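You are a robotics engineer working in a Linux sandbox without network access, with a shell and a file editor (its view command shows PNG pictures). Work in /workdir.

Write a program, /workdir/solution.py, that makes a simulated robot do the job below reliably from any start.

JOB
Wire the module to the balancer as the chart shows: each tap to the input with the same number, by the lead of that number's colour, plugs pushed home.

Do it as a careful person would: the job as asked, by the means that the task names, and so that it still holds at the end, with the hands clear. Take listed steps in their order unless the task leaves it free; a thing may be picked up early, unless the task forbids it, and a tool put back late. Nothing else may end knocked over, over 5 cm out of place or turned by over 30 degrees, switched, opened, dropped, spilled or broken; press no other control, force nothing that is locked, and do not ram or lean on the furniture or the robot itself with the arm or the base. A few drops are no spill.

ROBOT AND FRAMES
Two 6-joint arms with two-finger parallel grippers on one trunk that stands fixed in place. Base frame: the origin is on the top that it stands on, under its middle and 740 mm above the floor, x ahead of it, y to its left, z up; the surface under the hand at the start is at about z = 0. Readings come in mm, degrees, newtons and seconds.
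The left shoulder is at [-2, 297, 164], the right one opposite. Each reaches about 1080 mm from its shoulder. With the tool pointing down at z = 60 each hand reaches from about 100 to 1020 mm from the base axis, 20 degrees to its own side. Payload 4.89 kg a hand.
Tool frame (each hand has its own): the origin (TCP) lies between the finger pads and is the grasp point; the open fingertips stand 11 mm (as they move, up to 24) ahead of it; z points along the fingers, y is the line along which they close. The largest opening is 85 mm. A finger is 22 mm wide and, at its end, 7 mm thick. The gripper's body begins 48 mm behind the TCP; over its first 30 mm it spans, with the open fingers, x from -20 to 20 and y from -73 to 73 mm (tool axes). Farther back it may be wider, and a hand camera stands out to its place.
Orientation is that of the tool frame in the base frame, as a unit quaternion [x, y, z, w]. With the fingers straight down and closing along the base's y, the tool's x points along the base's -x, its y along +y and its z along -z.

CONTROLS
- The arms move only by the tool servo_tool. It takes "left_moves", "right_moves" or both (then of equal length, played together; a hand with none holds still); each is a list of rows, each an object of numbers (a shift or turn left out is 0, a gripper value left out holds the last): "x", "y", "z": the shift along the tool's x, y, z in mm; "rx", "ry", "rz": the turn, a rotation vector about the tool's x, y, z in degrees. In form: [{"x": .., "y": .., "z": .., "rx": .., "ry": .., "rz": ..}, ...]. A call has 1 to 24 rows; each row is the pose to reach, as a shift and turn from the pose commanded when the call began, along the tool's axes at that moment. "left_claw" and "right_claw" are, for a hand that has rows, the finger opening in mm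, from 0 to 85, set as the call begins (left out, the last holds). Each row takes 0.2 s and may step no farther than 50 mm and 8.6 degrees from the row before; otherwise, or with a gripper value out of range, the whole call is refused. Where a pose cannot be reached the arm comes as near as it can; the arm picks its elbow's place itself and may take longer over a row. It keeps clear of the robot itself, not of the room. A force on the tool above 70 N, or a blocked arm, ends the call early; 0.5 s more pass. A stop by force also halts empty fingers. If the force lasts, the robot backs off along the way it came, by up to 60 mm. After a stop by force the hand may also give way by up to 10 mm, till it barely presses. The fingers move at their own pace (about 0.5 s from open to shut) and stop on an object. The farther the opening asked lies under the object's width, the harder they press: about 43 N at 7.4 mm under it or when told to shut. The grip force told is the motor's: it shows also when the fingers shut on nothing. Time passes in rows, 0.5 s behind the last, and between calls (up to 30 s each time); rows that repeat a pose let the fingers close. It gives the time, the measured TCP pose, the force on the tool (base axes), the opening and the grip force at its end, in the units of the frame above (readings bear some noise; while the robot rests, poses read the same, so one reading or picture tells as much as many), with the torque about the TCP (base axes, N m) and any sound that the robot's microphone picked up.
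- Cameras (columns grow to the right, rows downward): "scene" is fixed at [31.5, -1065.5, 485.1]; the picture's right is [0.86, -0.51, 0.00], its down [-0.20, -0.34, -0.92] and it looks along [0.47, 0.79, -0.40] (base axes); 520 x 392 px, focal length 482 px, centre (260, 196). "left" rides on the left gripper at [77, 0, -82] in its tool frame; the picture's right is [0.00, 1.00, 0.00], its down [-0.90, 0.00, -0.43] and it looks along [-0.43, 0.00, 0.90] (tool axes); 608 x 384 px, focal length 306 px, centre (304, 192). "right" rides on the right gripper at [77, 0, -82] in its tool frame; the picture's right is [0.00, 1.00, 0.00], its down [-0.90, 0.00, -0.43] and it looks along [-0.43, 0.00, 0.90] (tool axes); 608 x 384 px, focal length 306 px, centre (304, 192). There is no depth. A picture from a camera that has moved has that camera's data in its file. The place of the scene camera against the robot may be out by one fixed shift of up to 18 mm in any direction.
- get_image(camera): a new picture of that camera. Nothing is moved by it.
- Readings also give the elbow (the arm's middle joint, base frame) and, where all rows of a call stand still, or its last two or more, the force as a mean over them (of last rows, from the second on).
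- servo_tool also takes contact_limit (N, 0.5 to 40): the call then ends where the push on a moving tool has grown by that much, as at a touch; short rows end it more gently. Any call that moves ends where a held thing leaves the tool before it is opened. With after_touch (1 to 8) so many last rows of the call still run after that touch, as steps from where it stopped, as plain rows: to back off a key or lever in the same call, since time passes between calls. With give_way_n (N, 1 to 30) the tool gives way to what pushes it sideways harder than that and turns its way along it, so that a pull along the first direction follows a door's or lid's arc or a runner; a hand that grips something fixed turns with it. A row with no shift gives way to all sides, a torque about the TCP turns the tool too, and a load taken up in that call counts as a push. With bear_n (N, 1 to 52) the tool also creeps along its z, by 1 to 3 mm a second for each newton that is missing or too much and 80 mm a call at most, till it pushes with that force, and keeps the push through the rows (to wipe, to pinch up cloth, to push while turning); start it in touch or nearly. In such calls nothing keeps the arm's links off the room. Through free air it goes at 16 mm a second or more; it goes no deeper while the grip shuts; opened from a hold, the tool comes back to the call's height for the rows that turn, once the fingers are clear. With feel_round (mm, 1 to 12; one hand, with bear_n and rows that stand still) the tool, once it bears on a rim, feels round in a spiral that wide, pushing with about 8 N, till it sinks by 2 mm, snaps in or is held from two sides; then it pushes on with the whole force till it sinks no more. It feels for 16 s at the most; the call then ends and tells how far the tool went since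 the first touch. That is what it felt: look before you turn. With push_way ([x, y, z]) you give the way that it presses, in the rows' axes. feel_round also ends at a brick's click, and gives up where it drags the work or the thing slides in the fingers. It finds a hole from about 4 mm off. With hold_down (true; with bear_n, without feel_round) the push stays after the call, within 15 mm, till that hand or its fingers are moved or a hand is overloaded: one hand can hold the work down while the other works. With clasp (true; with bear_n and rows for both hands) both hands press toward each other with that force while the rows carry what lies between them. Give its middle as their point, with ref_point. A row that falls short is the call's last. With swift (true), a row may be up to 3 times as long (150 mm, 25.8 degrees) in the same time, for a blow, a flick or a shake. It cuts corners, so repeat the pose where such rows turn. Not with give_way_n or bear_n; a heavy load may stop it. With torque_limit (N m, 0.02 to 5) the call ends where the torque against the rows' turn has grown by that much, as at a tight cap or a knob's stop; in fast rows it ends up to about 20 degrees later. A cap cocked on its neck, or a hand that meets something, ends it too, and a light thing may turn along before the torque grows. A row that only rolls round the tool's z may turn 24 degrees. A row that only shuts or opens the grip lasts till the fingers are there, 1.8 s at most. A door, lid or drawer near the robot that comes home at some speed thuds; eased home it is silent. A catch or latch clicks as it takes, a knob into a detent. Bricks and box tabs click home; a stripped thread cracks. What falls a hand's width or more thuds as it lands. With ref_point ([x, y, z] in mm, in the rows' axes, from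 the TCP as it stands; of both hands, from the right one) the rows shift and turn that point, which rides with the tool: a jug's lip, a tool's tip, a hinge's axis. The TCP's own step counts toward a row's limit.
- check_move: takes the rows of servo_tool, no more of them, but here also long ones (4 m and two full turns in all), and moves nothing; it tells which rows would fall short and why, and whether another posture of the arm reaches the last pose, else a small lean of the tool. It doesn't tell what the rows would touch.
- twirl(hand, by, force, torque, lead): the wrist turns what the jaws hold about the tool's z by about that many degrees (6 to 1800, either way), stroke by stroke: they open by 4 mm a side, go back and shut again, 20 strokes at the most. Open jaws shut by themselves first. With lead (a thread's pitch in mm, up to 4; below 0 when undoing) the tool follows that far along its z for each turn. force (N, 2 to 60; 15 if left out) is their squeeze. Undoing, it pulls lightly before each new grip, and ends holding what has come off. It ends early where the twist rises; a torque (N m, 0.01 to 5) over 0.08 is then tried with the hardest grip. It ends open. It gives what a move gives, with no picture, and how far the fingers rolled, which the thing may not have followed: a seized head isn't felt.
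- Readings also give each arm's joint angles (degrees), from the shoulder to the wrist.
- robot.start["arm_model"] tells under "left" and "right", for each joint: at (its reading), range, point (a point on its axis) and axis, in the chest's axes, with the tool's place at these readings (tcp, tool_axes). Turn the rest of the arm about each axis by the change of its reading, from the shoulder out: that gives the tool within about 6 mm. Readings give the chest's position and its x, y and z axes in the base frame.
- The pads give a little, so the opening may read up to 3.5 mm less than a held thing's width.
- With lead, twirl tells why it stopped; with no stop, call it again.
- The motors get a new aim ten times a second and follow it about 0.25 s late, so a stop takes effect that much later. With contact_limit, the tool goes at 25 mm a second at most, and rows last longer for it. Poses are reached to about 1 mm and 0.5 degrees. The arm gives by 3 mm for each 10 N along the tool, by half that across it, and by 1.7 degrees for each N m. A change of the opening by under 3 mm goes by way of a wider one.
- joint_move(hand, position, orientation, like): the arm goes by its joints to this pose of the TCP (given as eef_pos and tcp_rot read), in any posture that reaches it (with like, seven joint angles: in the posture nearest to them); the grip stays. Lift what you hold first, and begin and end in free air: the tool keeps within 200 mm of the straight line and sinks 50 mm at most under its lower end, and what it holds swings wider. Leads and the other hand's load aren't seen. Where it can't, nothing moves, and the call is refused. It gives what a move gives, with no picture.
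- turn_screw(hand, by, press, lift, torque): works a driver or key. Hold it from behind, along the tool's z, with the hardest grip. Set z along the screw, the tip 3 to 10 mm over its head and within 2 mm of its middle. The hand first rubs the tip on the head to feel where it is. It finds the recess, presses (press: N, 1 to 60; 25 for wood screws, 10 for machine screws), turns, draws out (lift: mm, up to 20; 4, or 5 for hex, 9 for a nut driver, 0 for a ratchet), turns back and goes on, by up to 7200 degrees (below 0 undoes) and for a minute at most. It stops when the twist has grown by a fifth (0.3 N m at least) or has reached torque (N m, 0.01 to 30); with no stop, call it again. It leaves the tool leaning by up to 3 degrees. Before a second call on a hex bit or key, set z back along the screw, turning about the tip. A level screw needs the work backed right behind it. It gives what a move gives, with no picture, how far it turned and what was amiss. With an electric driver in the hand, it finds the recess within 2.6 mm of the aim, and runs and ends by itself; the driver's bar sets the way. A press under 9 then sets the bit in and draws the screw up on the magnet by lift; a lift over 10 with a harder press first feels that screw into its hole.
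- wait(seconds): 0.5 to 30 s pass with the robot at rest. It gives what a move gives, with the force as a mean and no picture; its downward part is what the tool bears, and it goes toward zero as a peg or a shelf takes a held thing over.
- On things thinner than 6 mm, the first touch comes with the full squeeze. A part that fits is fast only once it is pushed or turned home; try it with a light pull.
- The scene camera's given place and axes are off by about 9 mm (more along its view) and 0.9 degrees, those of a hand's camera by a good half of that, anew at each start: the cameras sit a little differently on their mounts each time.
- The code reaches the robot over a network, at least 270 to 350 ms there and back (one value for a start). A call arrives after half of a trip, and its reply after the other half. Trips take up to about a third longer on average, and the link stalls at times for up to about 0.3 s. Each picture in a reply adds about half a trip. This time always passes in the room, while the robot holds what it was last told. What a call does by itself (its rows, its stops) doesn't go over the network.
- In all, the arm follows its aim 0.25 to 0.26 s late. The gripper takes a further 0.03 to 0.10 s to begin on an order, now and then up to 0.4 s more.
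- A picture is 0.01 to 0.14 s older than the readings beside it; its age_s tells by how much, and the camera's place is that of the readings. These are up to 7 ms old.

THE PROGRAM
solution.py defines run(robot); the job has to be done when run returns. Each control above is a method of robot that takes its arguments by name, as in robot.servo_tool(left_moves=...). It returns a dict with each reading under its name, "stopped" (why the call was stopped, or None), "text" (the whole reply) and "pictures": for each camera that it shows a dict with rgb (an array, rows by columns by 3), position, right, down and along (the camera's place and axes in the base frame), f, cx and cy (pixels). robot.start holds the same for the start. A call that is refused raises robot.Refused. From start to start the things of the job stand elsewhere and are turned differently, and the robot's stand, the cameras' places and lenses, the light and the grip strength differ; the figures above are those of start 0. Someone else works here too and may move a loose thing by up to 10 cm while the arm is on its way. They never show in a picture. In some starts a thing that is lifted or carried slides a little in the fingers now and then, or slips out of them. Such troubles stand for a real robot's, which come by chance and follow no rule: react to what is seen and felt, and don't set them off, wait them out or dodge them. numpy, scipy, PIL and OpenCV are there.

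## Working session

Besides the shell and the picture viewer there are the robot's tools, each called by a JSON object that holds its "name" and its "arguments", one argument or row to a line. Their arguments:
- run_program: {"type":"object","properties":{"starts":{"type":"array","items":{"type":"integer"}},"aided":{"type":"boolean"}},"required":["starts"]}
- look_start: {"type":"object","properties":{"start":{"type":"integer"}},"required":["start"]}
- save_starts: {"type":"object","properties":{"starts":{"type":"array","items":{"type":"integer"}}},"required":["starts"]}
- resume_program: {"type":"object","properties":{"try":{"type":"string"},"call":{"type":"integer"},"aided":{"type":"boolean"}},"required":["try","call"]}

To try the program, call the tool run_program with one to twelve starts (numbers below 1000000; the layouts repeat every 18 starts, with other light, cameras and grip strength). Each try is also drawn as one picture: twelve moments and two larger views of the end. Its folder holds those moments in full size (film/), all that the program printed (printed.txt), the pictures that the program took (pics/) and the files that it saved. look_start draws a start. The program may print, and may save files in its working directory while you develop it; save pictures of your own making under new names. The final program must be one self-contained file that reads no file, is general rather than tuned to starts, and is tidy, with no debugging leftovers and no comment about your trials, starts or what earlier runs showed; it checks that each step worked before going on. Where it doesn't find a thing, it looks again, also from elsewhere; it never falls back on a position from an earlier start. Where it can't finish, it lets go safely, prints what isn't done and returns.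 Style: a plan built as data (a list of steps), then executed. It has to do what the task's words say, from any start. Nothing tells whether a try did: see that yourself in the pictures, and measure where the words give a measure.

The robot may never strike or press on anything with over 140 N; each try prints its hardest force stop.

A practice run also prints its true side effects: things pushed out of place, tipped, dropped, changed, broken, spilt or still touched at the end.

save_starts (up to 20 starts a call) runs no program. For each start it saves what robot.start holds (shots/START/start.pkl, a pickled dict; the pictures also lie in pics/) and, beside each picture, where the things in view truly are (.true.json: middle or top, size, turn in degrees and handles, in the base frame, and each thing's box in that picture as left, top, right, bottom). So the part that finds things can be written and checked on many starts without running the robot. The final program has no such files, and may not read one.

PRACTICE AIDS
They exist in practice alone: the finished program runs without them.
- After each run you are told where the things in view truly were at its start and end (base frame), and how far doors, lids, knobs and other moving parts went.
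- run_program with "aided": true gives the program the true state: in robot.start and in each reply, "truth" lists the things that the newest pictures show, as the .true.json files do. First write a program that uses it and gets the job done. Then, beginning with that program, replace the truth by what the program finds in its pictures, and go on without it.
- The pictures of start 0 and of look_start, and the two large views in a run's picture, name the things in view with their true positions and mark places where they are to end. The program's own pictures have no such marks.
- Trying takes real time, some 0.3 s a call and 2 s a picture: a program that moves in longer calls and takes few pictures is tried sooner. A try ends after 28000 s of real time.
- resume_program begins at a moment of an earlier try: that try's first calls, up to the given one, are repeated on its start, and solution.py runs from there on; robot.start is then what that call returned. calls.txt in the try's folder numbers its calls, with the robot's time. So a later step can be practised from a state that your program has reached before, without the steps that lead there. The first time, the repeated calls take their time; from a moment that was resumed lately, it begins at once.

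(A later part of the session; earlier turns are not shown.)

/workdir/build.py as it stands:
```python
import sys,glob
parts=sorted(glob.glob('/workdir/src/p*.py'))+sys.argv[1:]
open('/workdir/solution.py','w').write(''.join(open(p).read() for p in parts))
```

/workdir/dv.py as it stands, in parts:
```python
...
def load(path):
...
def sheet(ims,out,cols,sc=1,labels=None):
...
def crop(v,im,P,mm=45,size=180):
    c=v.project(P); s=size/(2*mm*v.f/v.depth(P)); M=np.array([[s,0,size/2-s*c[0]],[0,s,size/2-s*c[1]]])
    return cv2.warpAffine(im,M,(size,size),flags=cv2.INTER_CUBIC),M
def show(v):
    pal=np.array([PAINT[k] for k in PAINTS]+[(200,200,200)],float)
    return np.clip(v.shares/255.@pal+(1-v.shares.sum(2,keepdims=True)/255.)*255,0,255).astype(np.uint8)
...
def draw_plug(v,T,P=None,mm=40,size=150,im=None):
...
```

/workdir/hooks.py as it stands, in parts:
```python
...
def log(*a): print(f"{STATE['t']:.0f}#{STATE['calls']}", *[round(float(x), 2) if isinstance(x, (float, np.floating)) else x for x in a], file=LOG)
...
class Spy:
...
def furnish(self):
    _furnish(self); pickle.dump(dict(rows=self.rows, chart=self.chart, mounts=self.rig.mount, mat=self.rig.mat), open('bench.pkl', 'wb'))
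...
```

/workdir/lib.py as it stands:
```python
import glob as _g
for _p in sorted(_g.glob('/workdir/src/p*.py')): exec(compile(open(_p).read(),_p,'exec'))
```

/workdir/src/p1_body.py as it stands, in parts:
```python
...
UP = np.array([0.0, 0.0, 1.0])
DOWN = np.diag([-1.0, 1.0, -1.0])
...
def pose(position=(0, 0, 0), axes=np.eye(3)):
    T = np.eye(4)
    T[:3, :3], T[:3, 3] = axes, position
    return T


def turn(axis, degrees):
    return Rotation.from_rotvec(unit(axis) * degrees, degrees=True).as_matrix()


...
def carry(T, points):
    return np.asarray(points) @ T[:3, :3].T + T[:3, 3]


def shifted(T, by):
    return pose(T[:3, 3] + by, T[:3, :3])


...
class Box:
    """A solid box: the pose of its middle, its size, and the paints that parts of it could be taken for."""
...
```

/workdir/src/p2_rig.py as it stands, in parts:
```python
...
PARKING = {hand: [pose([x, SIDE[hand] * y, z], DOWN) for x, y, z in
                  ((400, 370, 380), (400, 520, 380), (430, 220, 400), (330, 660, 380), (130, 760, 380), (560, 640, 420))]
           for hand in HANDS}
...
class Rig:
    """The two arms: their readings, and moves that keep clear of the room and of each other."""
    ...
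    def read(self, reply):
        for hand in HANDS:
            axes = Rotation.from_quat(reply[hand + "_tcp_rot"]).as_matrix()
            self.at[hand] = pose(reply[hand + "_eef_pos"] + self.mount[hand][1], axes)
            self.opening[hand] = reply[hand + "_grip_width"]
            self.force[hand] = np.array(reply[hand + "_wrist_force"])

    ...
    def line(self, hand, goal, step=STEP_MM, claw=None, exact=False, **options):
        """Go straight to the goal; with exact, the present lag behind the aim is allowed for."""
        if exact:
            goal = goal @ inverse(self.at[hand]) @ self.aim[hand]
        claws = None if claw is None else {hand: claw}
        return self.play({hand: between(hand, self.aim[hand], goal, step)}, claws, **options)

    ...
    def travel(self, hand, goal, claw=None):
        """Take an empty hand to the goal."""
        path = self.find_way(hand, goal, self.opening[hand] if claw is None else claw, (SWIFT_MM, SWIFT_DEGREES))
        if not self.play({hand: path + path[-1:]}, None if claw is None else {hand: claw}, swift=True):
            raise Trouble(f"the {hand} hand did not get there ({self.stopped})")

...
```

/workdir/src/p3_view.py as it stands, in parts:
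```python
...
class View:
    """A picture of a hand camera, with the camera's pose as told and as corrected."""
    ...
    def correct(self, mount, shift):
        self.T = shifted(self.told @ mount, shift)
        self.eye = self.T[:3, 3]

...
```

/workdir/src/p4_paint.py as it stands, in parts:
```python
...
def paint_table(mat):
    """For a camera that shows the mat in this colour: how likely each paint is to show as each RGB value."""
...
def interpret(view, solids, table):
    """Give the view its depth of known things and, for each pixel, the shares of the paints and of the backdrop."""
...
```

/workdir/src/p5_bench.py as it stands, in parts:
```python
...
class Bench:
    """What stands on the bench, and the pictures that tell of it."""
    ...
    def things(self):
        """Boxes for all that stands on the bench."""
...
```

{"name": "run_program", "arguments": {
  "starts": [0,4],
  "aided": true
}}

```text
start 0: the program ran to its end; ended at 441 s after 193 calls; force stops 0; side effects: none; picture: runs/011_start0/film.png
truly, at the start (base frame, mm): black lead middle [334.0, 79.0, 18.0]; black plug middle [503.0, 103.0, 31.0], turned 148.0 degrees; brown lead middle [420.0, 208.0, 4.0]; brown plug middle [539.0, 188.0, 9.0], turned -52.0 degrees; brown plug middle [284.0, 283.0, 7.0], turned -123.0 degrees; red lead middle [399.0, 62.0, 18.0]; red plug middle [532.0, 24.0, 14.0], turned 133.0 degrees; red plug middle [260.0, 17.0, 31.0], turned 90.0 degrees; orange lead middle [432.0, 62.0, 18.0]; orange plug middle [531.0, 49.0, 8.0], turned -34.0 degrees; orange plug middle [260.0, 59.0, 31.0], turned 90.0 degrees; yellow lead middle [348.0, -516.0, 15.0]; yellow plug middle [480.0, -459.0, 31.0], turned 90.0 degrees; yellow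 plug middle [204.0, -484.0, 8.0], turned -16.0 degrees; green lead middle [520.0, -397.0, 21.0]; green plug middle [650.0, -441.0, 7.0], turned -64.0 degrees
truly, at the end (base frame, mm): black lead middle [288.0, 9.0, 19.0]; black plug middle [340.0, -151.0, 10.0], turned 68.0 degrees; black plug middle [216.0, 129.0, 7.0], turned -111.0 degrees; brown lead middle [420.0, 208.0, 4.0]; brown plug middle [539.0, 188.0, 9.0], turned -52.0 degrees; brown plug middle [284.0, 283.0, 7.0], turned -123.0 degrees; red lead middle [399.0, 62.0, 18.0]; red plug middle [532.0, 24.0, 14.0], turned 133.0 degrees; red plug middle [260.0, 17.0, 31.0], turned 90.0 degrees; orange lead middle [431.0, 58.0, 17.0]; orange plug middle [531.0, 49.0, 8.0], turned -34.0 degrees; orange plug middle [260.0, 59.0, 31.0], turned 79.0 degrees; yellow lead middle [348.0, -516.0, 15.0]; yellow plug middle [480.0, -459.0, 31.0], turned 90.0 degrees; yellow plug middle [204.0, -484.0, 8.0], turned -16.0 degrees; green lead middle [520.0, -397.0, 21.0]

start 4: the program ran to its end; ended at 371 s after 181 calls; force stops 0; side effects: none; picture: runs/011_start4/film.png
truly, at the start (base frame, mm): black lead middle [414.0, 538.0, 16.0]; black plug middle [574.0, 490.0, 7.0], turned 168.0 degrees; black plug middle [260.0, 501.0, 31.0], turned 90.0 degrees; brown lead middle [428.0, 659.0, 3.0]; brown plug middle [280.0, 611.0, 7.0], turned 36.0 degrees; red lead middle [272.0, 398.0, 16.0]; red plug middle [391.0, 423.0, 7.0], turned -114.0 degrees; red plug middle [172.0, 283.0, 7.0], turned 37.0 degrees; orange lead middle [395.0, 516.0, 14.0]; orange plug middle [539.0, 469.0, 8.0], turned 171.0 degrees; orange plug middle [260.0, 459.0, 31.0], turned 90.0 degrees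; yellow lead middle [294.0, -65.0, 27.0]; yellow plug middle [480.0, -59.0, 31.0], turned 90.0 degrees; yellow plug middle [187.0, -48.0, 7.0], turned -34.0 degrees; green lead middle [233.0, 30.0, 17.0]; green plug middle [327.0, 31.0, 7.0], turned -47.0 degrees
truly, at the end (base frame, mm): black lead middle [406.0, 409.0, 30.0]; black plug middle [275.0, 309.0, 62.0], turned 90.0 degrees; brown lead middle [428.0, 659.0, 3.0]; brown plug middle [280.0, 611.0, 7.0], turned 36.0 degrees; red lead middle [272.0, 398.0, 16.0]; red plug middle [391.0, 423.0, 7.0], turned -114.0 degrees; red plug middle [172.0, 283.0, 7.0], turned 37.0 degrees; orange lead middle [397.0, 512.0, 14.0]; orange plug middle [260.0, 459.0, 31.0], turned 90.0 degrees; yellow lead middle [294.0, -65.0, 27.0]; yellow plug middle [480.0, -59.0, 31.0], turned 90.0 degrees; yellow plug middle [187.0, -48.0, 7.0], turned -34.0 degrees; green lead middle [233.0, 30.0, 17.0]; green plug middle [327.0, 31.0, 7.0], turned -47.0 degrees; green plug middle [196.0, 90.0, 7.0], turned 180.0 degrees; blue lead middle [400.0, -202.0, 7.0]
```

```bash
cd /workdir && cut -c1-190 runs/011_start0/log.txt; echo; grep -v '   \. ' runs/011_start4/log.txt | cut -c1-190
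```

```text
42#30 ['black', 'brown', 'red', 'orange', 'yellow', 'green', 'blue', 'white'] {'module': array([ 449.2, -157.1,   -0.1]), 'balancer': array([ 275.8, -198.9,    0. ])}
53#40   fit black [16, 17, 18] [504.2 104.1  40.1] q 0.73 lead 0.16 pin z -1.0 boot z 0.03 true-est [-1.  -0.9 -0.1]
53#40 black Socket(box='module', number=0) left 4.24
81#49   held black top [19, 20] q 0.42 tip moved [ 0.6 -0.6 -2.2] deg 0.82 true-est [-2.3  0.2 -2.2]
81#50   held black top [21] q 0.55 tip moved [-6.4  0.2 -3.1] deg 12.94 true-est [-1.5 -0.  -4.7]
85#53   held black top [22, 23] q 0.44 tip moved [ 5.6 -0.   0.6] deg 11.02 true-est [-2.3  0.4 -4.7]
93#56    . l [454.  -49.1 132.5] F [4.0, -1.8, 1.4] w 12.5 heard: snap stopped in row 11 (left hand): LIMIT
93#56 TRY 0 0 0 False [ 0.2 -0.8  5. ] [ 4.  -1.8  1.4]
95#57    . l [453.  -47.5 192.6] F [-0.4, -0.4, 0.2] w 12.5 heard: pop
97#60   held black top [24, 25] q 0.34 tip moved [ 0.2 -0.2  2.4] deg 1.16 true-est [-1.7 -0.3 -2.5]
104#63    . l [456.7 -49.8 149.8] F [-0.3, -0.6, 2.0] w 12.5 stopped in row 5 (left hand): LIMIT
104#63 TRY 1 0 0 False [ 2.3 -1.1 20. ] [-0.3 -0.6  2. ]
114#65    . l [453.6 -48.6 132.1] F [0.9, 1.2, 0.0] w 12.5 the left tool went since the first touch: [-3.8, 1.4, -17.5] heard: snap stopped in row 2 (left hand): it sank and bears again, or 
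114#65   FEEL [-1.2  0.1  2.2] [0.9 1.2 0. ] heard: snap
116#66    . l [454.6 -50.2 195.2] F [-1.0, 0.1, -0.4] w 12.5 heard: pop
122#69    . l [454.  -47.6 149.7] F [-0.5, -0.5, 2.6] w 12.5 stopped in row 6 (left hand): LIMIT
122#69 TRY -1 0 0 False [-0.3  1.1 19.9] [-0.5 -0.5  2.6]
126#71    . l [453.5 -49.  132. ] F [0.3, -0.3, 0.8] w 12.5 the left tool went since the first touch: [0.5, -0.7, -16.2] heard: snap stopped in row 2 (left hand): it sank and bears again, or
126#71   FEEL [-1.2 -0.3  2.1] [ 0.3 -0.3  0.8] heard: snap
129#72    . l [454.8 -49.3 195.7] F [-0.2, -0.4, -0.1] w 12.5 heard: pop
134#75    . l [455.1 -47.7 149.9] F [1.0, -0.3, 2.5] w 12.5 stopped in row 6 (left hand): LIMIT
134#75 TRY 0 1 0 False [ 0.6  1.  20. ] [ 1.  -0.3  2.5]
142#77    . l [453.9 -48.8 132.2] F [0.4, -1.3, 1.1] w 12.5 the left tool went since the first touch: [-2.2, -0.4, -17.5] heard: snap stopped in row 2 (left hand): it sank and bears again, o
142#77   FEEL [-0.9 -0.2  2.3] [ 0.4 -1.3  1.1] heard: snap
144#78    . l [455.9 -47.7 195.7] F [-1.2, 0.0, -0.9] w 12.5 heard: pop
150#81    . l [454.2 -49.8 149.5] F [-0.8, 0.0, 3.0] w 12.5 stopped in row 6 (left hand): LIMIT
150#81 TRY 0 -1 0 False [-0.2 -1.2 19.7] [-0.8  0.   3. ]
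155#83    . l [453.5 -48.8 132.1] F [-0.3, 0.3, 1.0] w 12.5 the left tool went since the first touch: [-0.6, 0.6, -17.2] heard: snap stopped in row 2 (left hand): it sank and bears again, or
155#83   FEEL [-1.2 -0.   2.2] [-0.3  0.3  1. ] heard: snap
158#84    . l [454.5 -48.5 195.6] F [-1.2, 0.2, -0.5] w 12.5 heard: pop
160#87   held black top [26, 27] q 0.4 tip moved [-0.3  0.8 -0.3] deg 1.55 true-est [-2.6  0.2 -1.9]
166#90    . l [455.3 -49.6 149.8] F [0.8, -0.1, 1.9] w 12.5 stopped in row 6 (left hand): LIMIT
166#90 TRY 1.7 0 0 False [ 1.7 -1.4 20.3] [ 0.8 -0.1  1.9]
174#92    . l [453.3 -49.  132.3] F [0.4, -0.3, 0.3] w 12.5 the left tool went since the first touch: [-2.1, 0.7, -17.5] heard: snap stopped in row 2 (left hand): it sank and bears again, or
174#92   FEEL [-0.9 -0.9  2.7] [ 0.4 -0.3  0.3] heard: snap
176#93    . l [452.6 -48.4 195.4] F [-0.2, -0.2, -0.7] w 12.5 heard: pop
183#96    . l [451.5 -49.1 134. ] F [0.7, -0.6, -3.5] w 12.5 stopped in row 11 (left hand): LIMIT
183#96 TRY -1.7 0 0 False [-2.1 -0.9  4.5] [ 0.7 -0.6 -3.5]
191#100    . l [453.9 -47.4 149.8] F [-0.6, -0.4, 2.0] w 12.5 stopped in row 5 (left hand): LIMIT
191#100 TRY 0 1.7 0 False [ 0.2  0.8 20.3] [-0.6 -0.4  2. ]
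198#102    . l [452.3 -48.6 132.1] F [-0.5, -0.2, 0.2] w 12.5 the left tool went since the first touch: [-1.7, -1.4, -17.4] heard: snap stopped in row 2 (left hand): it sank and bears again,
198#102   FEEL [-1.9 -0.5  2.5] [-0.5 -0.2  0.2] heard: snap
201#103    . l [452.1 -48.7 195.6] F [-0.1, 0.1, -1.3] w 12.5 heard: pop
206#106    . l [452.7 -49.8 149.9] F [0.3, -0.1, 1.5] w 12.5 stopped in row 6 (left hand): LIMIT
206#106 TRY 0 -1.7 0 False [-0.8 -1.6 20.4] [ 0.3 -0.1  1.5]
213#108    . l [451.3 -49.1 136.5] F [1.5, -0.3, -0.6] w 12.5 the left tool went since the first touch: [-1.2, 0.9, -13.0] stopped in row 2 (left hand): it sank and bears again, or is held f
213#108   FEEL [-2.5 -0.7  7. ] [ 1.5 -0.3 -0.6] 
217#112   held black top [28, 29] q 0.42 tip moved [-0.7 -1.9 -0.8] deg 4.62 true-est [-2.4 -0.9 -3.4]
224#115    . l [456.3 -48.5 149.7] F [0.1, -0.9, 2.3] w 12.5 stopped in row 5 (left hand): LIMIT
224#115 TRY 2.5 0 0 False [ 3. -0. 21.] [ 0.1 -0.9  2.3]
242#117    . l [457.1 -48.7 149.5] F [-3.3, 1.5, 8.4] w 12.5 the left tool went since the first touch: [0.7, 0.0, 0.0]
242#117   FEEL [ 3.9 -0.2 20.8] [-3.3  1.5  8.4] 
250#121    . l [452.3 -48.5 149.7] F [-0.4, -0.3, 2.2] w 12.5 stopped in row 5 (left hand): LIMIT
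250#121 TRY -2.5 0 0 False [-0.9 -0.  21. ] [-0.4 -0.3  2.2]
260#123    . l [449.4 -47.3 138.3] F [0.3, -0.9, 0.7] w 12.5 the left tool went since the first touch: [-3.4, 1.5, -11.2] stopped in row 2 (left hand): it sank and bears again, or is held fr
260#123   FEEL [-3.9  1.3  9.6] [ 0.3 -0.9  0.7] 
268#127    . l [453.6 -47.1 149.6] F [-1.7, 0.2, 2.8] w 12.5 stopped in row 5 (left hand): LIMIT
268#127 TRY 0 2.5 0 False [ 0.4  1.4 20.9] [-1.7  0.2  2.8]
274#129    . l [451.7 -47.6 135.9] F [0.9, -0.7, 0.4] w 12.5 the left tool went since the first touch: [-1.9, -0.5, -13.7] stopped in row 2 (left hand): it sank and bears again, or is held f
274#129   FEEL [-2.1  1.1  7.1] [ 0.9 -0.7  0.4] 
282#133    . l [453.  -51.4 149.8] F [0.0, -0.2, 1.0] w 12.5 stopped in row 5 (left hand): LIMIT
282#133 TRY 0 -2.5 0 False [-0.2 -2.8 21.1] [ 0.  -0.2  1. ]
292#135    . l [451.3 -47.9 136.6] F [-0.5, -0.4, 0.2] w 12.5 the left tool went since the first touch: [-2.7, 3.3, -13.1] stopped in row 2 (left hand): it sank and bears again, or is held f
292#135   FEEL [-2.4  0.8  7.8] [-0.5 -0.4  0.2] 
296#139   held black top [30, 31] q 0.45 tip moved [ 0.2 -0.2  0.5] deg 1.57 true-est [-2.  -0.4 -2.2]
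303#142    . l [457.8 -49.  149.7] F [-1.0, 1.0, 3.3] w 12.5 stopped in row 5 (left hand): LIMIT
303#142 TRY 3.5 0 0 False [ 3.6 -0.4 20.5] [-1.   1.   3.3]
321#144    . l [457.5 -49.3 149.6] F [0.9, -1.1, 7.7] w 12.5 the left tool went since the first touch: [-0.7, 0.4, 0.0]
321#144   FEEL [ 3.4 -0.8 20.4] [ 0.9 -1.1  7.7] 
328#148    . l [455.2 -51.8 149.7] F [-0.1, -0.1, 3.1] w 12.5 stopped in row 5 (left hand): LIMIT
328#148 TRY 0 -3.5 0 False [ 1.  -3.2 20.5] [-0.1 -0.1  3.1]
347#150    . l [456.  -52.2 149.6] F [-4.2, -0.1, 7.1] w 12.5 the left tool went since the first touch: [0.9, 0.2, 0.0]
347#150   FEEL [ 1.8 -3.6 20.4] [-4.2 -0.1  7.1] 
351#154   held black top [32, 33] q 0.39 tip moved [ 0.4  0.7 -1.4] deg 4.04 true-est [-1.2 -0.5 -3.9]
357#157    . l [457.8 -49.5 149.4] F [-2.0, 0.8, 2.8] w 12.5 stopped in row 5 (left hand): LIMIT
357#157 TRY 0 0 4 False [ 1.8 -0.7 21.6] [-2.   0.8  2.8]
364#159    . l [455.  -48.5 132.1] F [-0.8, 0.2, 1.6] w 12.5 the left tool went since the first touch: [-2.7, 1.2, -17.4] heard: snap stopped in row 2 (left hand): it sank and bears again, o
364#159   FEEL [-1.   0.4  4.3] [-0.8  0.2  1.6] heard: snap
366#160    . l [455.  -48.2 193.5] F [0.1, 0.3, -1.0] w 12.5 heard: pop
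368#163   held black top [34, 35] q 0.41 tip moved [-0.4  0.8 -1.3] deg 3.97 true-est [-3.4  0.4 -4.8]
375#166    . l [448.7 -48.9 148.7] F [-0.3, 0.0, 2.2] w 12.5 stopped in row 5 (left hand): LIMIT
375#166 TRY 0 0 -8 False [-2.7 -0.3 22.7] [-0.3  0.   2.2]
393#168    . l [449.9 -54.4 148.4] F [4.0, 1.3, 9.0] w 12.5 the left tool went since the first touch: [-0.7, -4.9, -0.1]
393#168   FEEL [-1.4 -5.8 22.5] [4.  1.3 9. ] 
397#172   held black top [36, 37] q 0.34 tip moved [ 1.2 -0.7  1.5] deg 6.06 true-est [-0.7  0.1 -3.6]
404#175    . l [456.1 -47.5 149.4] F [0.2, 0.4, 3.1] w 12.5 stopped in row 5 (left hand): LIMIT
404#175 False
416#180 PUSH [20.1 -1.9  1.7] [-9.5  0.5  2.4]
428#186    . l [511.8 122.7  35.5] F [1.7, 0.3, 0.8] w 0.0 stopped in row 8 (left hand): LIMIT
428#186 PUSH [-8.4  1.   1.2] [1.7 0.3 0.8]
436#190    . r [220.9 142.   36.8] F [-0.7, 0.4, 0.7] w 0.3 stopped in row 2 (right hand): LIMIT
439#191    . r [227.9 143.1  35.6] F [-1.9, 0.9, 0.4] w 0.3 stopped in row 8 (right hand): LIMIT
439#191 PUSH [6.8 2.4 1.9] [-1.9  0.9  0.4]

41#30 ['black', 'brown', 'red', 'orange', 'yellow', 'green', 'blue', 'white'] {'module': array([446.7, 230.9,  -0.2]), 'balancer': array([275.6, 199.6,   0. ])}
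54#40   fit black [16, 17, 18] [261.1 501.4  38.7] q 0.82 lead 0.15 pin z -1.0 boot z 0.04 true-est [-1.4 -0.7  1.3]
54#40 black Socket(box='balancer', number=0) left 2.99
83#49   held black top [19, 20] q 0.36 tip moved [ 2.1 -0.  -1.4] deg 2.48 true-est [-0.7  0.3 -0.4]
83#50   held black top [21] q 0.52 tip moved [-1.9 -0.5 -0.5] deg 3.11 true-est [-1.3  0.7 -0.4]
86#53   held black top [22, 23] q 0.34 tip moved [ 1.8  0.9 -0.1] deg 2.3 true-est [-0.5  0.5 -1. ]
93#56 TRY 0 0 0 False [-0.3 -2.5 18.7] [-0.8 -0.1  3.9]
101#58   FEEL [-0.7 -0.1  0.9] [0.1 1.  0.1] heard: snap
105#62   held black top [24, 25] q 0.39 tip moved [ 0.6 -0.4  0.1] deg 1.59 true-est [ 0.2  0.4 -0.8]
113#65 TRY 1 0 0 True [0.4 0.  1.3] [-4.6  0.9  3.2]
122#69 TRY -1 0 0 True [-0.4 -0.3  0.9] [-0.6  2.4  2.4]
131#73 TRY 0 1 0 True [0.1 0.2 1.1] [-1.2 -3.3  2. ]
139#77 TRY 0 -1 0 False [-0.1 -3.3 18.5] [ 0.1 -0.5  1.7]
145#79   FEEL [-0.7 -0.1  0.6] [-1.8  0.5  1.6] heard: snap
149#83   held black top [26, 27] q 0.36 tip moved [ 0.8 -0.2  0.2] deg 0.84 true-est [-0.4  0.6 -0.9]
157#86 TRY 1.7 0 0 True [-0.3  0.1  0.8] [-0.3 -3.9  1.8]
166#90 TRY -1.7 0 0 True [-0.3  0.1  0.7] [-0.2 -0.4  2.4]
174#94 TRY 0 1.7 0 False [ 1.2  3.5 18.5] [ 0.6 -0.3  1.9]
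182#96   FEEL [-0.8 -0.2  0.4] [-0.1 -0.3  1.4] heard: snap
191#100 TRY 0 -1.7 0 True [-0.2 -0.8  0.8] [-1.8  4.4  1.4]
195#104   held black top [28, 29] q 0.35 tip moved [-0.1  0.7 -0.1] deg 1.36 true-est [ 0.2  0.8 -0.4]
202#107 TRY 2.5 0 0 False [ 2.8  0.2 18.2] [0.8 0.  2.7]
208#109   FEEL [-0.8  0.2  0.5] [ 1.2 -0.7 -0.1] heard: snap
218#113 TRY -2.5 0 0 True [ 0.2 -0.3  0.9] [-0.3  3.   1.5]
225#117 TRY 0 2.5 0 False [ 3.6  3.2 18. ] [-0.1 -0.8  3.6]
237#119   FEEL [-1.   0.3  0.4] [0.1 0.5 0.6] heard: snap
245#123 TRY 0 -2.5 0 False [-0.1 -3.2 18. ] [0.  0.7 2.2]
259#125   FEEL [-0.8  0.2  0.4] [ 1.  -0.8  0.6] heard: snap
263#129   held black top [30, 31] q 0.43 tip moved [-0.1  0.5 -0.1] deg 0.62 true-est [-0.2  0.3 -0.1]
269#132 TRY 3.5 0 0 False [ 4.7 -0.5 17.8] [0.3 0.  2.2]
277#134   FEEL [0.1 0.6 0.5] [0.  0.  0.1] heard: snap
284#138 TRY 0 -3.5 0 False [ 2.1 -3.3 18. ] [1.  0.2 3.1]
294#140   FEEL [-0.1  0.5 -0.1] [ 0.1 -0.3  0.3] heard: snap
298#144   held black top [32, 33] q 0.42 tip moved [ 0.9  0.2 -0.6] deg 1.08 true-est [ 0.   0.3 -0.3]
306#147 TRY 0 0 4 False [2.5 1.  6.6] [-0.9 -0.7 -0.9]
310#151   held black top [34, 35] q 0.44 tip moved [-0.2 -0.   0.4] deg 1.11 true-est [-0.7  0.3 -0.3]
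316#154 TRY 0 0 -8 False [-1.1 -1.9 17.8] [0.6 0.4 3.5]
323#156   FEEL [-3.1  0.5  6.3] [ 0.5 -0.1 -1.1] 
327#160   held black top [36, 37] q 0.45 tip moved [-0.3 -0.1  0.1] deg 2.44 true-est [-0.3  0.  -0.5]
335#163 True
346#168 PUSH [21.5 -6.2  1.4] [-8.3  2.2  0.4]
359#174 PUSH [-8.7 -1.1  3.3] [1.7 0.4 0.3]
369#179 PUSH [18.4  1.7 26.3] [-0.9 -0.1  0.2]
```

View /workdir/runs/011_start0/film.png

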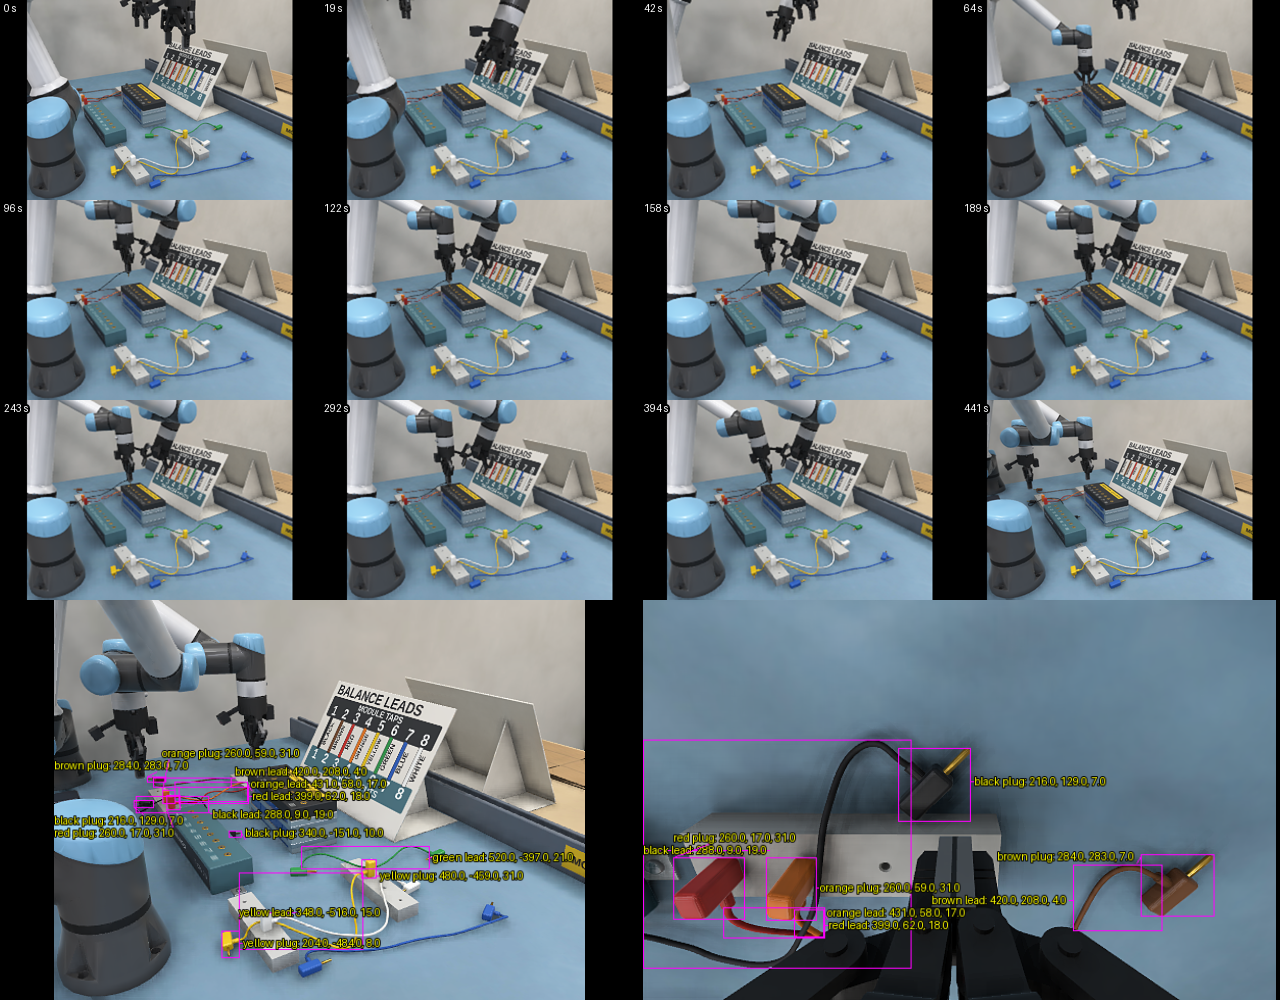

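```bash
cd /workdir
cat >> dv.py <<'EOF'

class Run:
    def __init__(s,path):
        import os
        s.path=path if os.path.exists(path) else glob.glob(f'/workdir/runs/*{path}')[0]; d=pickle.load(open(s.path+'/bench.pkl','rb')); s.d=d
        rig=Rig.__new__(Rig); rig.holding=set(); rig.mat=d['mat']; rig.mount=d['mounts']; s.rig=rig
        b=s.b=Bench(rig); b.rows=d['rows']; b.chart=d['chart']; b.furnish(); b.tables={h:paint_table(m) for h,m in d['mat'].items()}
        s.fits=[]
        if os.path.exists(s.path+'/fits.pkl'):
          with open(s.path+'/fits.pkl','rb') as f:
            while True:
                try: s.fits.append(pickle.load(f))
                except EOFError: break
    def view(s,n,see=True):
        x=pickle.load(open(f'{s.path}/view{n:03d}.pkl','rb')); v=View.__new__(View); v.__dict__.update(x); v.rgb=cv2.imdecode(x['png'],1); v.n=n
        v.correct(*s.rig.mount[v.hand]); v.mat=s.rig.mat[v.hand]
        if 'rows' in x and x['rows']: s.b.rows=x['rows']
        if see: interpret(v,s.b.things(),s.b.tables[v.hand])
        return v
EOF
cat > t7.py <<'EOF'
from dv import *
ims=[]
for name,ks in (('011_start0',(1,3)),('011_start4',(1,3))):
    r=Run(name)
    for k in ks:
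        f=r.fits[k]
        for n in f['views']:
            v=r.view(n); P=carry(f['T'],[0,0,9]); ims+=[crop(v,v.rgb,P,35,250)[0],draw_plug(v,f['T'],P,35,250),crop(v,show(v),P,35,250)[0]]
sheet(ims,'v/a.png',6)
EOF
python3 t7.py
```

```text
(no output)
```

View /workdir/v/a.png

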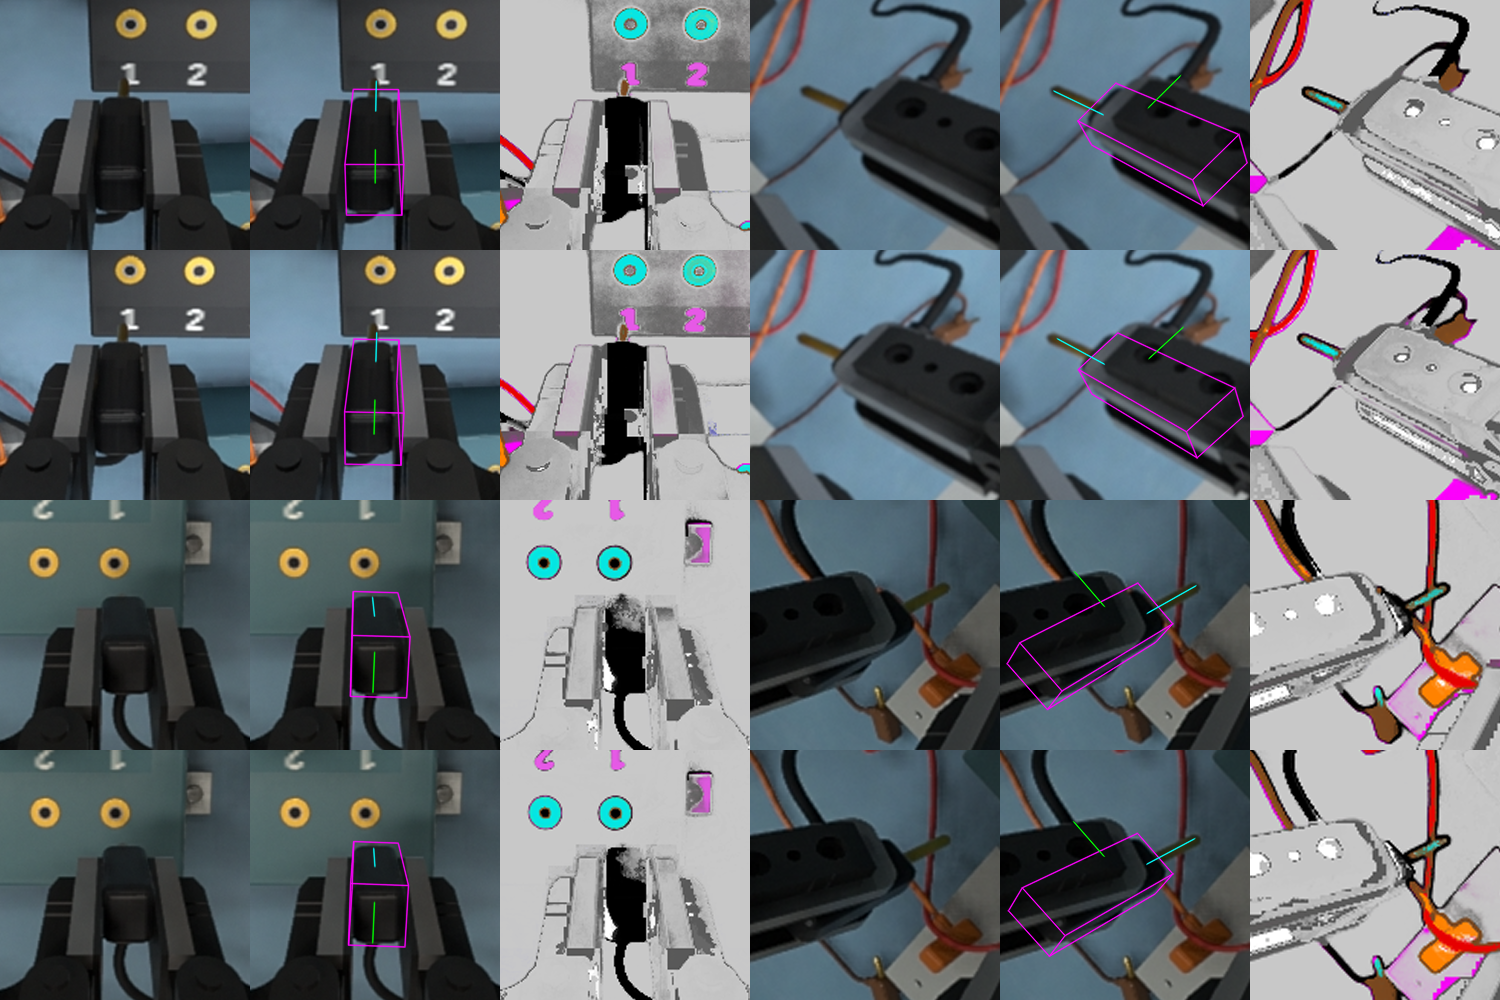

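```bash
cd /workdir && cat > e4.py <<'EOF'

def run(robot):
    robot=Spy(robot); rig=Rig(robot); rig.solids=rig.loose=[Box(pose([0,0,-50]),[10,10,10])]
    def err(h,tag,goal=None):
        a,b=rig.at[h],rig.aim[h]; tip=lambda T:carry(T,[0,0,50])
        log(h[0],tag,'tip e',tip(a)-tip(b),'rot',np.round(Rotation.from_matrix(a[:3,:3]@b[:3,:3].T).as_rotvec(degrees=True),2), *(('vs goal',tip(a)-tip(goal)) if goal is not None else ()))
    for h,p,yaw in (('left',[275,300,300],0),('right',[450,100,300],150)):
        T=pose(p,turn(UP,yaw)@DOWN); rig.travel(h,shifted(T,[30,60,60])); err(h,'swift')
        rig.line(h,T,contact_limit=9); err(h,'carry')
        rig.read(robot.wait(seconds=1)); err(h,'wait')
        rig.line(h,shifted(rig.aim[h],[0,0,-36]),contact_limit=9); err(h,'down36')
        rig.line(h,shifted(rig.aim[h],[0,0,-9]),4,contact_limit=9); err(h,'down9')
        rig.line(h,shifted(rig.aim[h],[0,0,-3]),4,contact_limit=9); err(h,'down3')
        rig.read(robot.wait(seconds=1)); err(h,'wait')
        for d in ([1,0,-1],[1,0,-1],[-1,0,-1],[-1,0,-1],[0,1,-1],[0,1,-1],[0,-1,-1],[0,-1,-1],[0,0,-10],[0,0,20],[0,0,-10]):
            rig.line(h,shifted(rig.aim[h],d),4); err(h,d)
        G=rig.aim[h]
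        for k in range(5):
            G=shifted(G,[0,0,-3]); rig.line(h,G,4,exact=True); err(h,'exact',G)
        rig.travel(h,PARKING[h][1])
EOF
python3 build.py hooks.py e4.py
```

```text
(no output)
```

{"name": "run_program", "arguments": {
  "starts": [4]
}}

```text
start 4: the program ran to its end; ended at 73 s after 48 calls; force stops 0; side effects: none; picture: runs/012_start4/film.png
truly, at the start (base frame, mm): black lead middle [414.0, 538.0, 16.0]; black plug middle [574.0, 490.0, 7.0], turned 168.0 degrees; black plug middle [260.0, 501.0, 31.0], turned 90.0 degrees; brown lead middle [428.0, 659.0, 3.0]; brown plug middle [280.0, 611.0, 7.0], turned 36.0 degrees; red lead middle [272.0, 398.0, 16.0]; red plug middle [391.0, 423.0, 7.0], turned -114.0 degrees; red plug middle [172.0, 283.0, 7.0], turned 37.0 degrees; orange lead middle [395.0, 516.0, 14.0]; orange plug middle [539.0, 469.0, 8.0], turned 171.0 degrees; orange plug middle [260.0, 459.0, 31.0], turned 90.0 degrees; yellow lead middle [294.0, -65.0, 27.0]; yellow plug middle [480.0, -59.0, 31.0], turned 90.0 degrees; yellow plug middle [187.0, -48.0, 7.0], turned -34.0 degrees; green lead middle [233.0, 30.0, 17.0]; green plug middle [327.0, 31.0, 7.0], turned -47.0 degrees
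truly, at the end (base frame, mm): black lead middle [414.0, 538.0, 16.0]; black plug middle [574.0, 490.0, 7.0], turned 168.0 degrees; black plug middle [260.0, 501.0, 31.0], turned 90.0 degrees; brown lead middle [428.0, 659.0, 3.0]; brown plug middle [280.0, 611.0, 7.0], turned 36.0 degrees; red lead middle [272.0, 398.0, 16.0]; red plug middle [391.0, 423.0, 7.0], turned -114.0 degrees; orange lead middle [395.0, 516.0, 14.0]; orange plug middle [539.0, 469.0, 8.0], turned 171.0 degrees; orange plug middle [260.0, 459.0, 31.0], turned 90.0 degrees; yellow lead middle [294.0, -65.0, 27.0]; yellow plug middle [480.0, -59.0, 31.0], turned 90.0 degrees; green lead middle [233.0, 30.0, 17.0]; green plug middle [327.0, 31.0, 7.0], turned -47.0 degrees; blue lead middle [400.0, -202.0, 7.0]; blue plug middle [535.0, -150.0, 10.0], turned -139.0 degrees
```

```bash
cd /workdir && cat runs/012_start4/log.txt | cut -c1-150
```

```text
2#1 l swift tip e [-0.4  0.5  2.5] rot [0.2 0.  0.1]
7#2 l carry tip e [1.  1.5 2.1] rot [ 0.1 -0.   0.1]
8#3 l wait tip e [1.  1.4 2.2] rot [ 0.  -0.   0.1]
11#4 l down36 tip e [0.5 1.7 0.6] rot [ 0.  -0.   0.1]
12#5 l down9 tip e [0.6 1.  0.6] rot [ 0.  -0.   0.1]
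13#6 l down3 tip e [ 0.9  1.6 -0.2] rot [ 0.  -0.   0.1]
15#7 l wait tip e [ 1.   1.6 -0.2] rot [ 0.  -0.   0.1]
16#8 l [1, 0, -1] tip e [ 0.7  1.2 -0.3] rot [ 0.  -0.   0.1]
17#9 l [1, 0, -1] tip e [-0.1  1.4 -0.4] rot [ 0.  -0.   0.1]
18#10 l [-1, 0, -1] tip e [ 0.8  1.3 -0.4] rot [ 0.  -0.   0.1]
19#11 l [-1, 0, -1] tip e [ 0.   1.3 -1. ] rot [ 0.  -0.   0.1]
20#12 l [0, 1, -1] tip e [ 0.1  0.  -1.1] rot [ 0.  -0.   0.1]
21#13 l [0, 1, -1] tip e [-0.6  0.4 -0. ] rot [ 0.  -0.   0.1]
22#14 l [0, -1, -1] tip e [ 0.2  0.2 -0.2] rot [ 0.  -0.   0.1]
23#15 l [0, -1, -1] tip e [-0.3  0.1 -0.1] rot [ 0.  -0.   0.1]
25#16 l [0, 0, -10] tip e [ 0.   0.2 -0.5] rot [ 0.  -0.   0.1]
27#17 l [0, 0, 20] tip e [ 0.1  0.2 -0.6] rot [ 0.  -0.   0.1]
28#18 l [0, 0, -10] tip e [-0.3 -0.4 -0. ] rot [ 0.  -0.   0.1]
29#19 l exact tip e [-0.2  0.3  0.2] rot [ 0.  -0.   0.2] vs goal [0.1 0.7 0.2]
30#20 l exact tip e [-0.5 -0.1 -0.4] rot [ 0.  -0.   0.3] vs goal [-0.3 -0.4 -0.6]
31#21 l exact tip e [-0.7  0.4  0.2] rot [-0. -0.  0.] vs goal [-0.2  0.5  0.6]
32#22 l exact tip e [ 0.2 -0.5  0.5] rot [ 0.  -0.   0.1] vs goal [ 0.9 -0.9  0.3]
34#23 l exact tip e [-0.1  0.2 -0.3] rot [ 0.  -0.   0.2] vs goal [-0.3  0.7 -0.8]
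38#25 r swift tip e [ 0.3  0.7 -0.1] rot [-0.2  0.1 -0.1]
43#26 r carry tip e [ 0.9 -1.9 -0.2] rot [-0.1 -0.1 -0.2]
44#27 r wait tip e [ 0.9 -1.8  0.1] rot [-0.1 -0.1 -0.2]
47#28 r down36 tip e [ 2.1 -3.  -0.5] rot [-0.1 -0.1 -0.2]
48#29 r down9 tip e [ 0.8 -2.1 -0.2] rot [-0.1 -0.1 -0.2]
49#30 r down3 tip e [ 0.3 -0.9 -0.4] rot [-0.1 -0.1 -0.2]
51#31 r wait tip e [ 0.2 -0.9 -0.4] rot [-0.1 -0.1 -0.2]
52#32 r [1, 0, -1] tip e [ 0.3 -1.1 -0.6] rot [-0.1 -0.1 -0.2]
53#33 r [1, 0, -1] tip e [-0.4 -1.3 -0.4] rot [-0.1 -0.1 -0.2]
54#34 r [-1, 0, -1] tip e [ 0.4 -0.4 -0.1] rot [-0.1 -0.1 -0.2]
55#35 r [-1, 0, -1] tip e [-0.5 -0.   0.1] rot [-0.1 -0.1 -0.2]
56#36 r [0, 1, -1] tip e [-0.4 -1.1  1.1] rot [-0.1 -0.1 -0.2]
58#37 r [0, 1, -1] tip e [-0.   0.1  0.2] rot [-0.1 -0.1 -0.2]
58#38 r [0, -1, -1] tip e [-0.2 -0.2  0.1] rot [-0.1 -0.1 -0.2]
60#39 r [0, -1, -1] tip e [-0.6 -0.2  0. ] rot [-0.1 -0.1 -0.2]
61#40 r [0, 0, -10] tip e [-0.6  0.4 -2. ] rot [-0.1 -0.1 -0.2]
63#41 r [0, 0, 20] tip e [ 0.1 -1.6  0.4] rot [-0.1 -0.1 -0.2]
64#42 r [0, 0, -10] tip e [ 1.2 -0.9 -0.1] rot [-0.1 -0.1 -0.2]
66#43 r exact tip e [ 0.2  0.8 -0.4] rot [-0.3 -0.2  0.2] vs goal [-0.9  1.7 -0.3]
67#44 r exact tip e [ 0.8  0.5 -0.2] rot [0.1 0.1 0.1] vs goal [ 0.6 -0.2  0.2]
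68#45 r exact tip e [ 0.5 -0.2  0.6] rot [-0.2 -0.1 -0.1] vs goal [-0.4 -0.7  0.8]
69#46 r exact tip e [-0.3 -0.3 -0.4] rot [ 0.1  0.2 -0.2] vs goal [-0.7 -0.1 -1. ]
70#47 r exact tip e [ 0.4  0.4 -0.3] rot [ 0.2 -0.1  0.2] vs goal [0.6 0.7 0.1]
```

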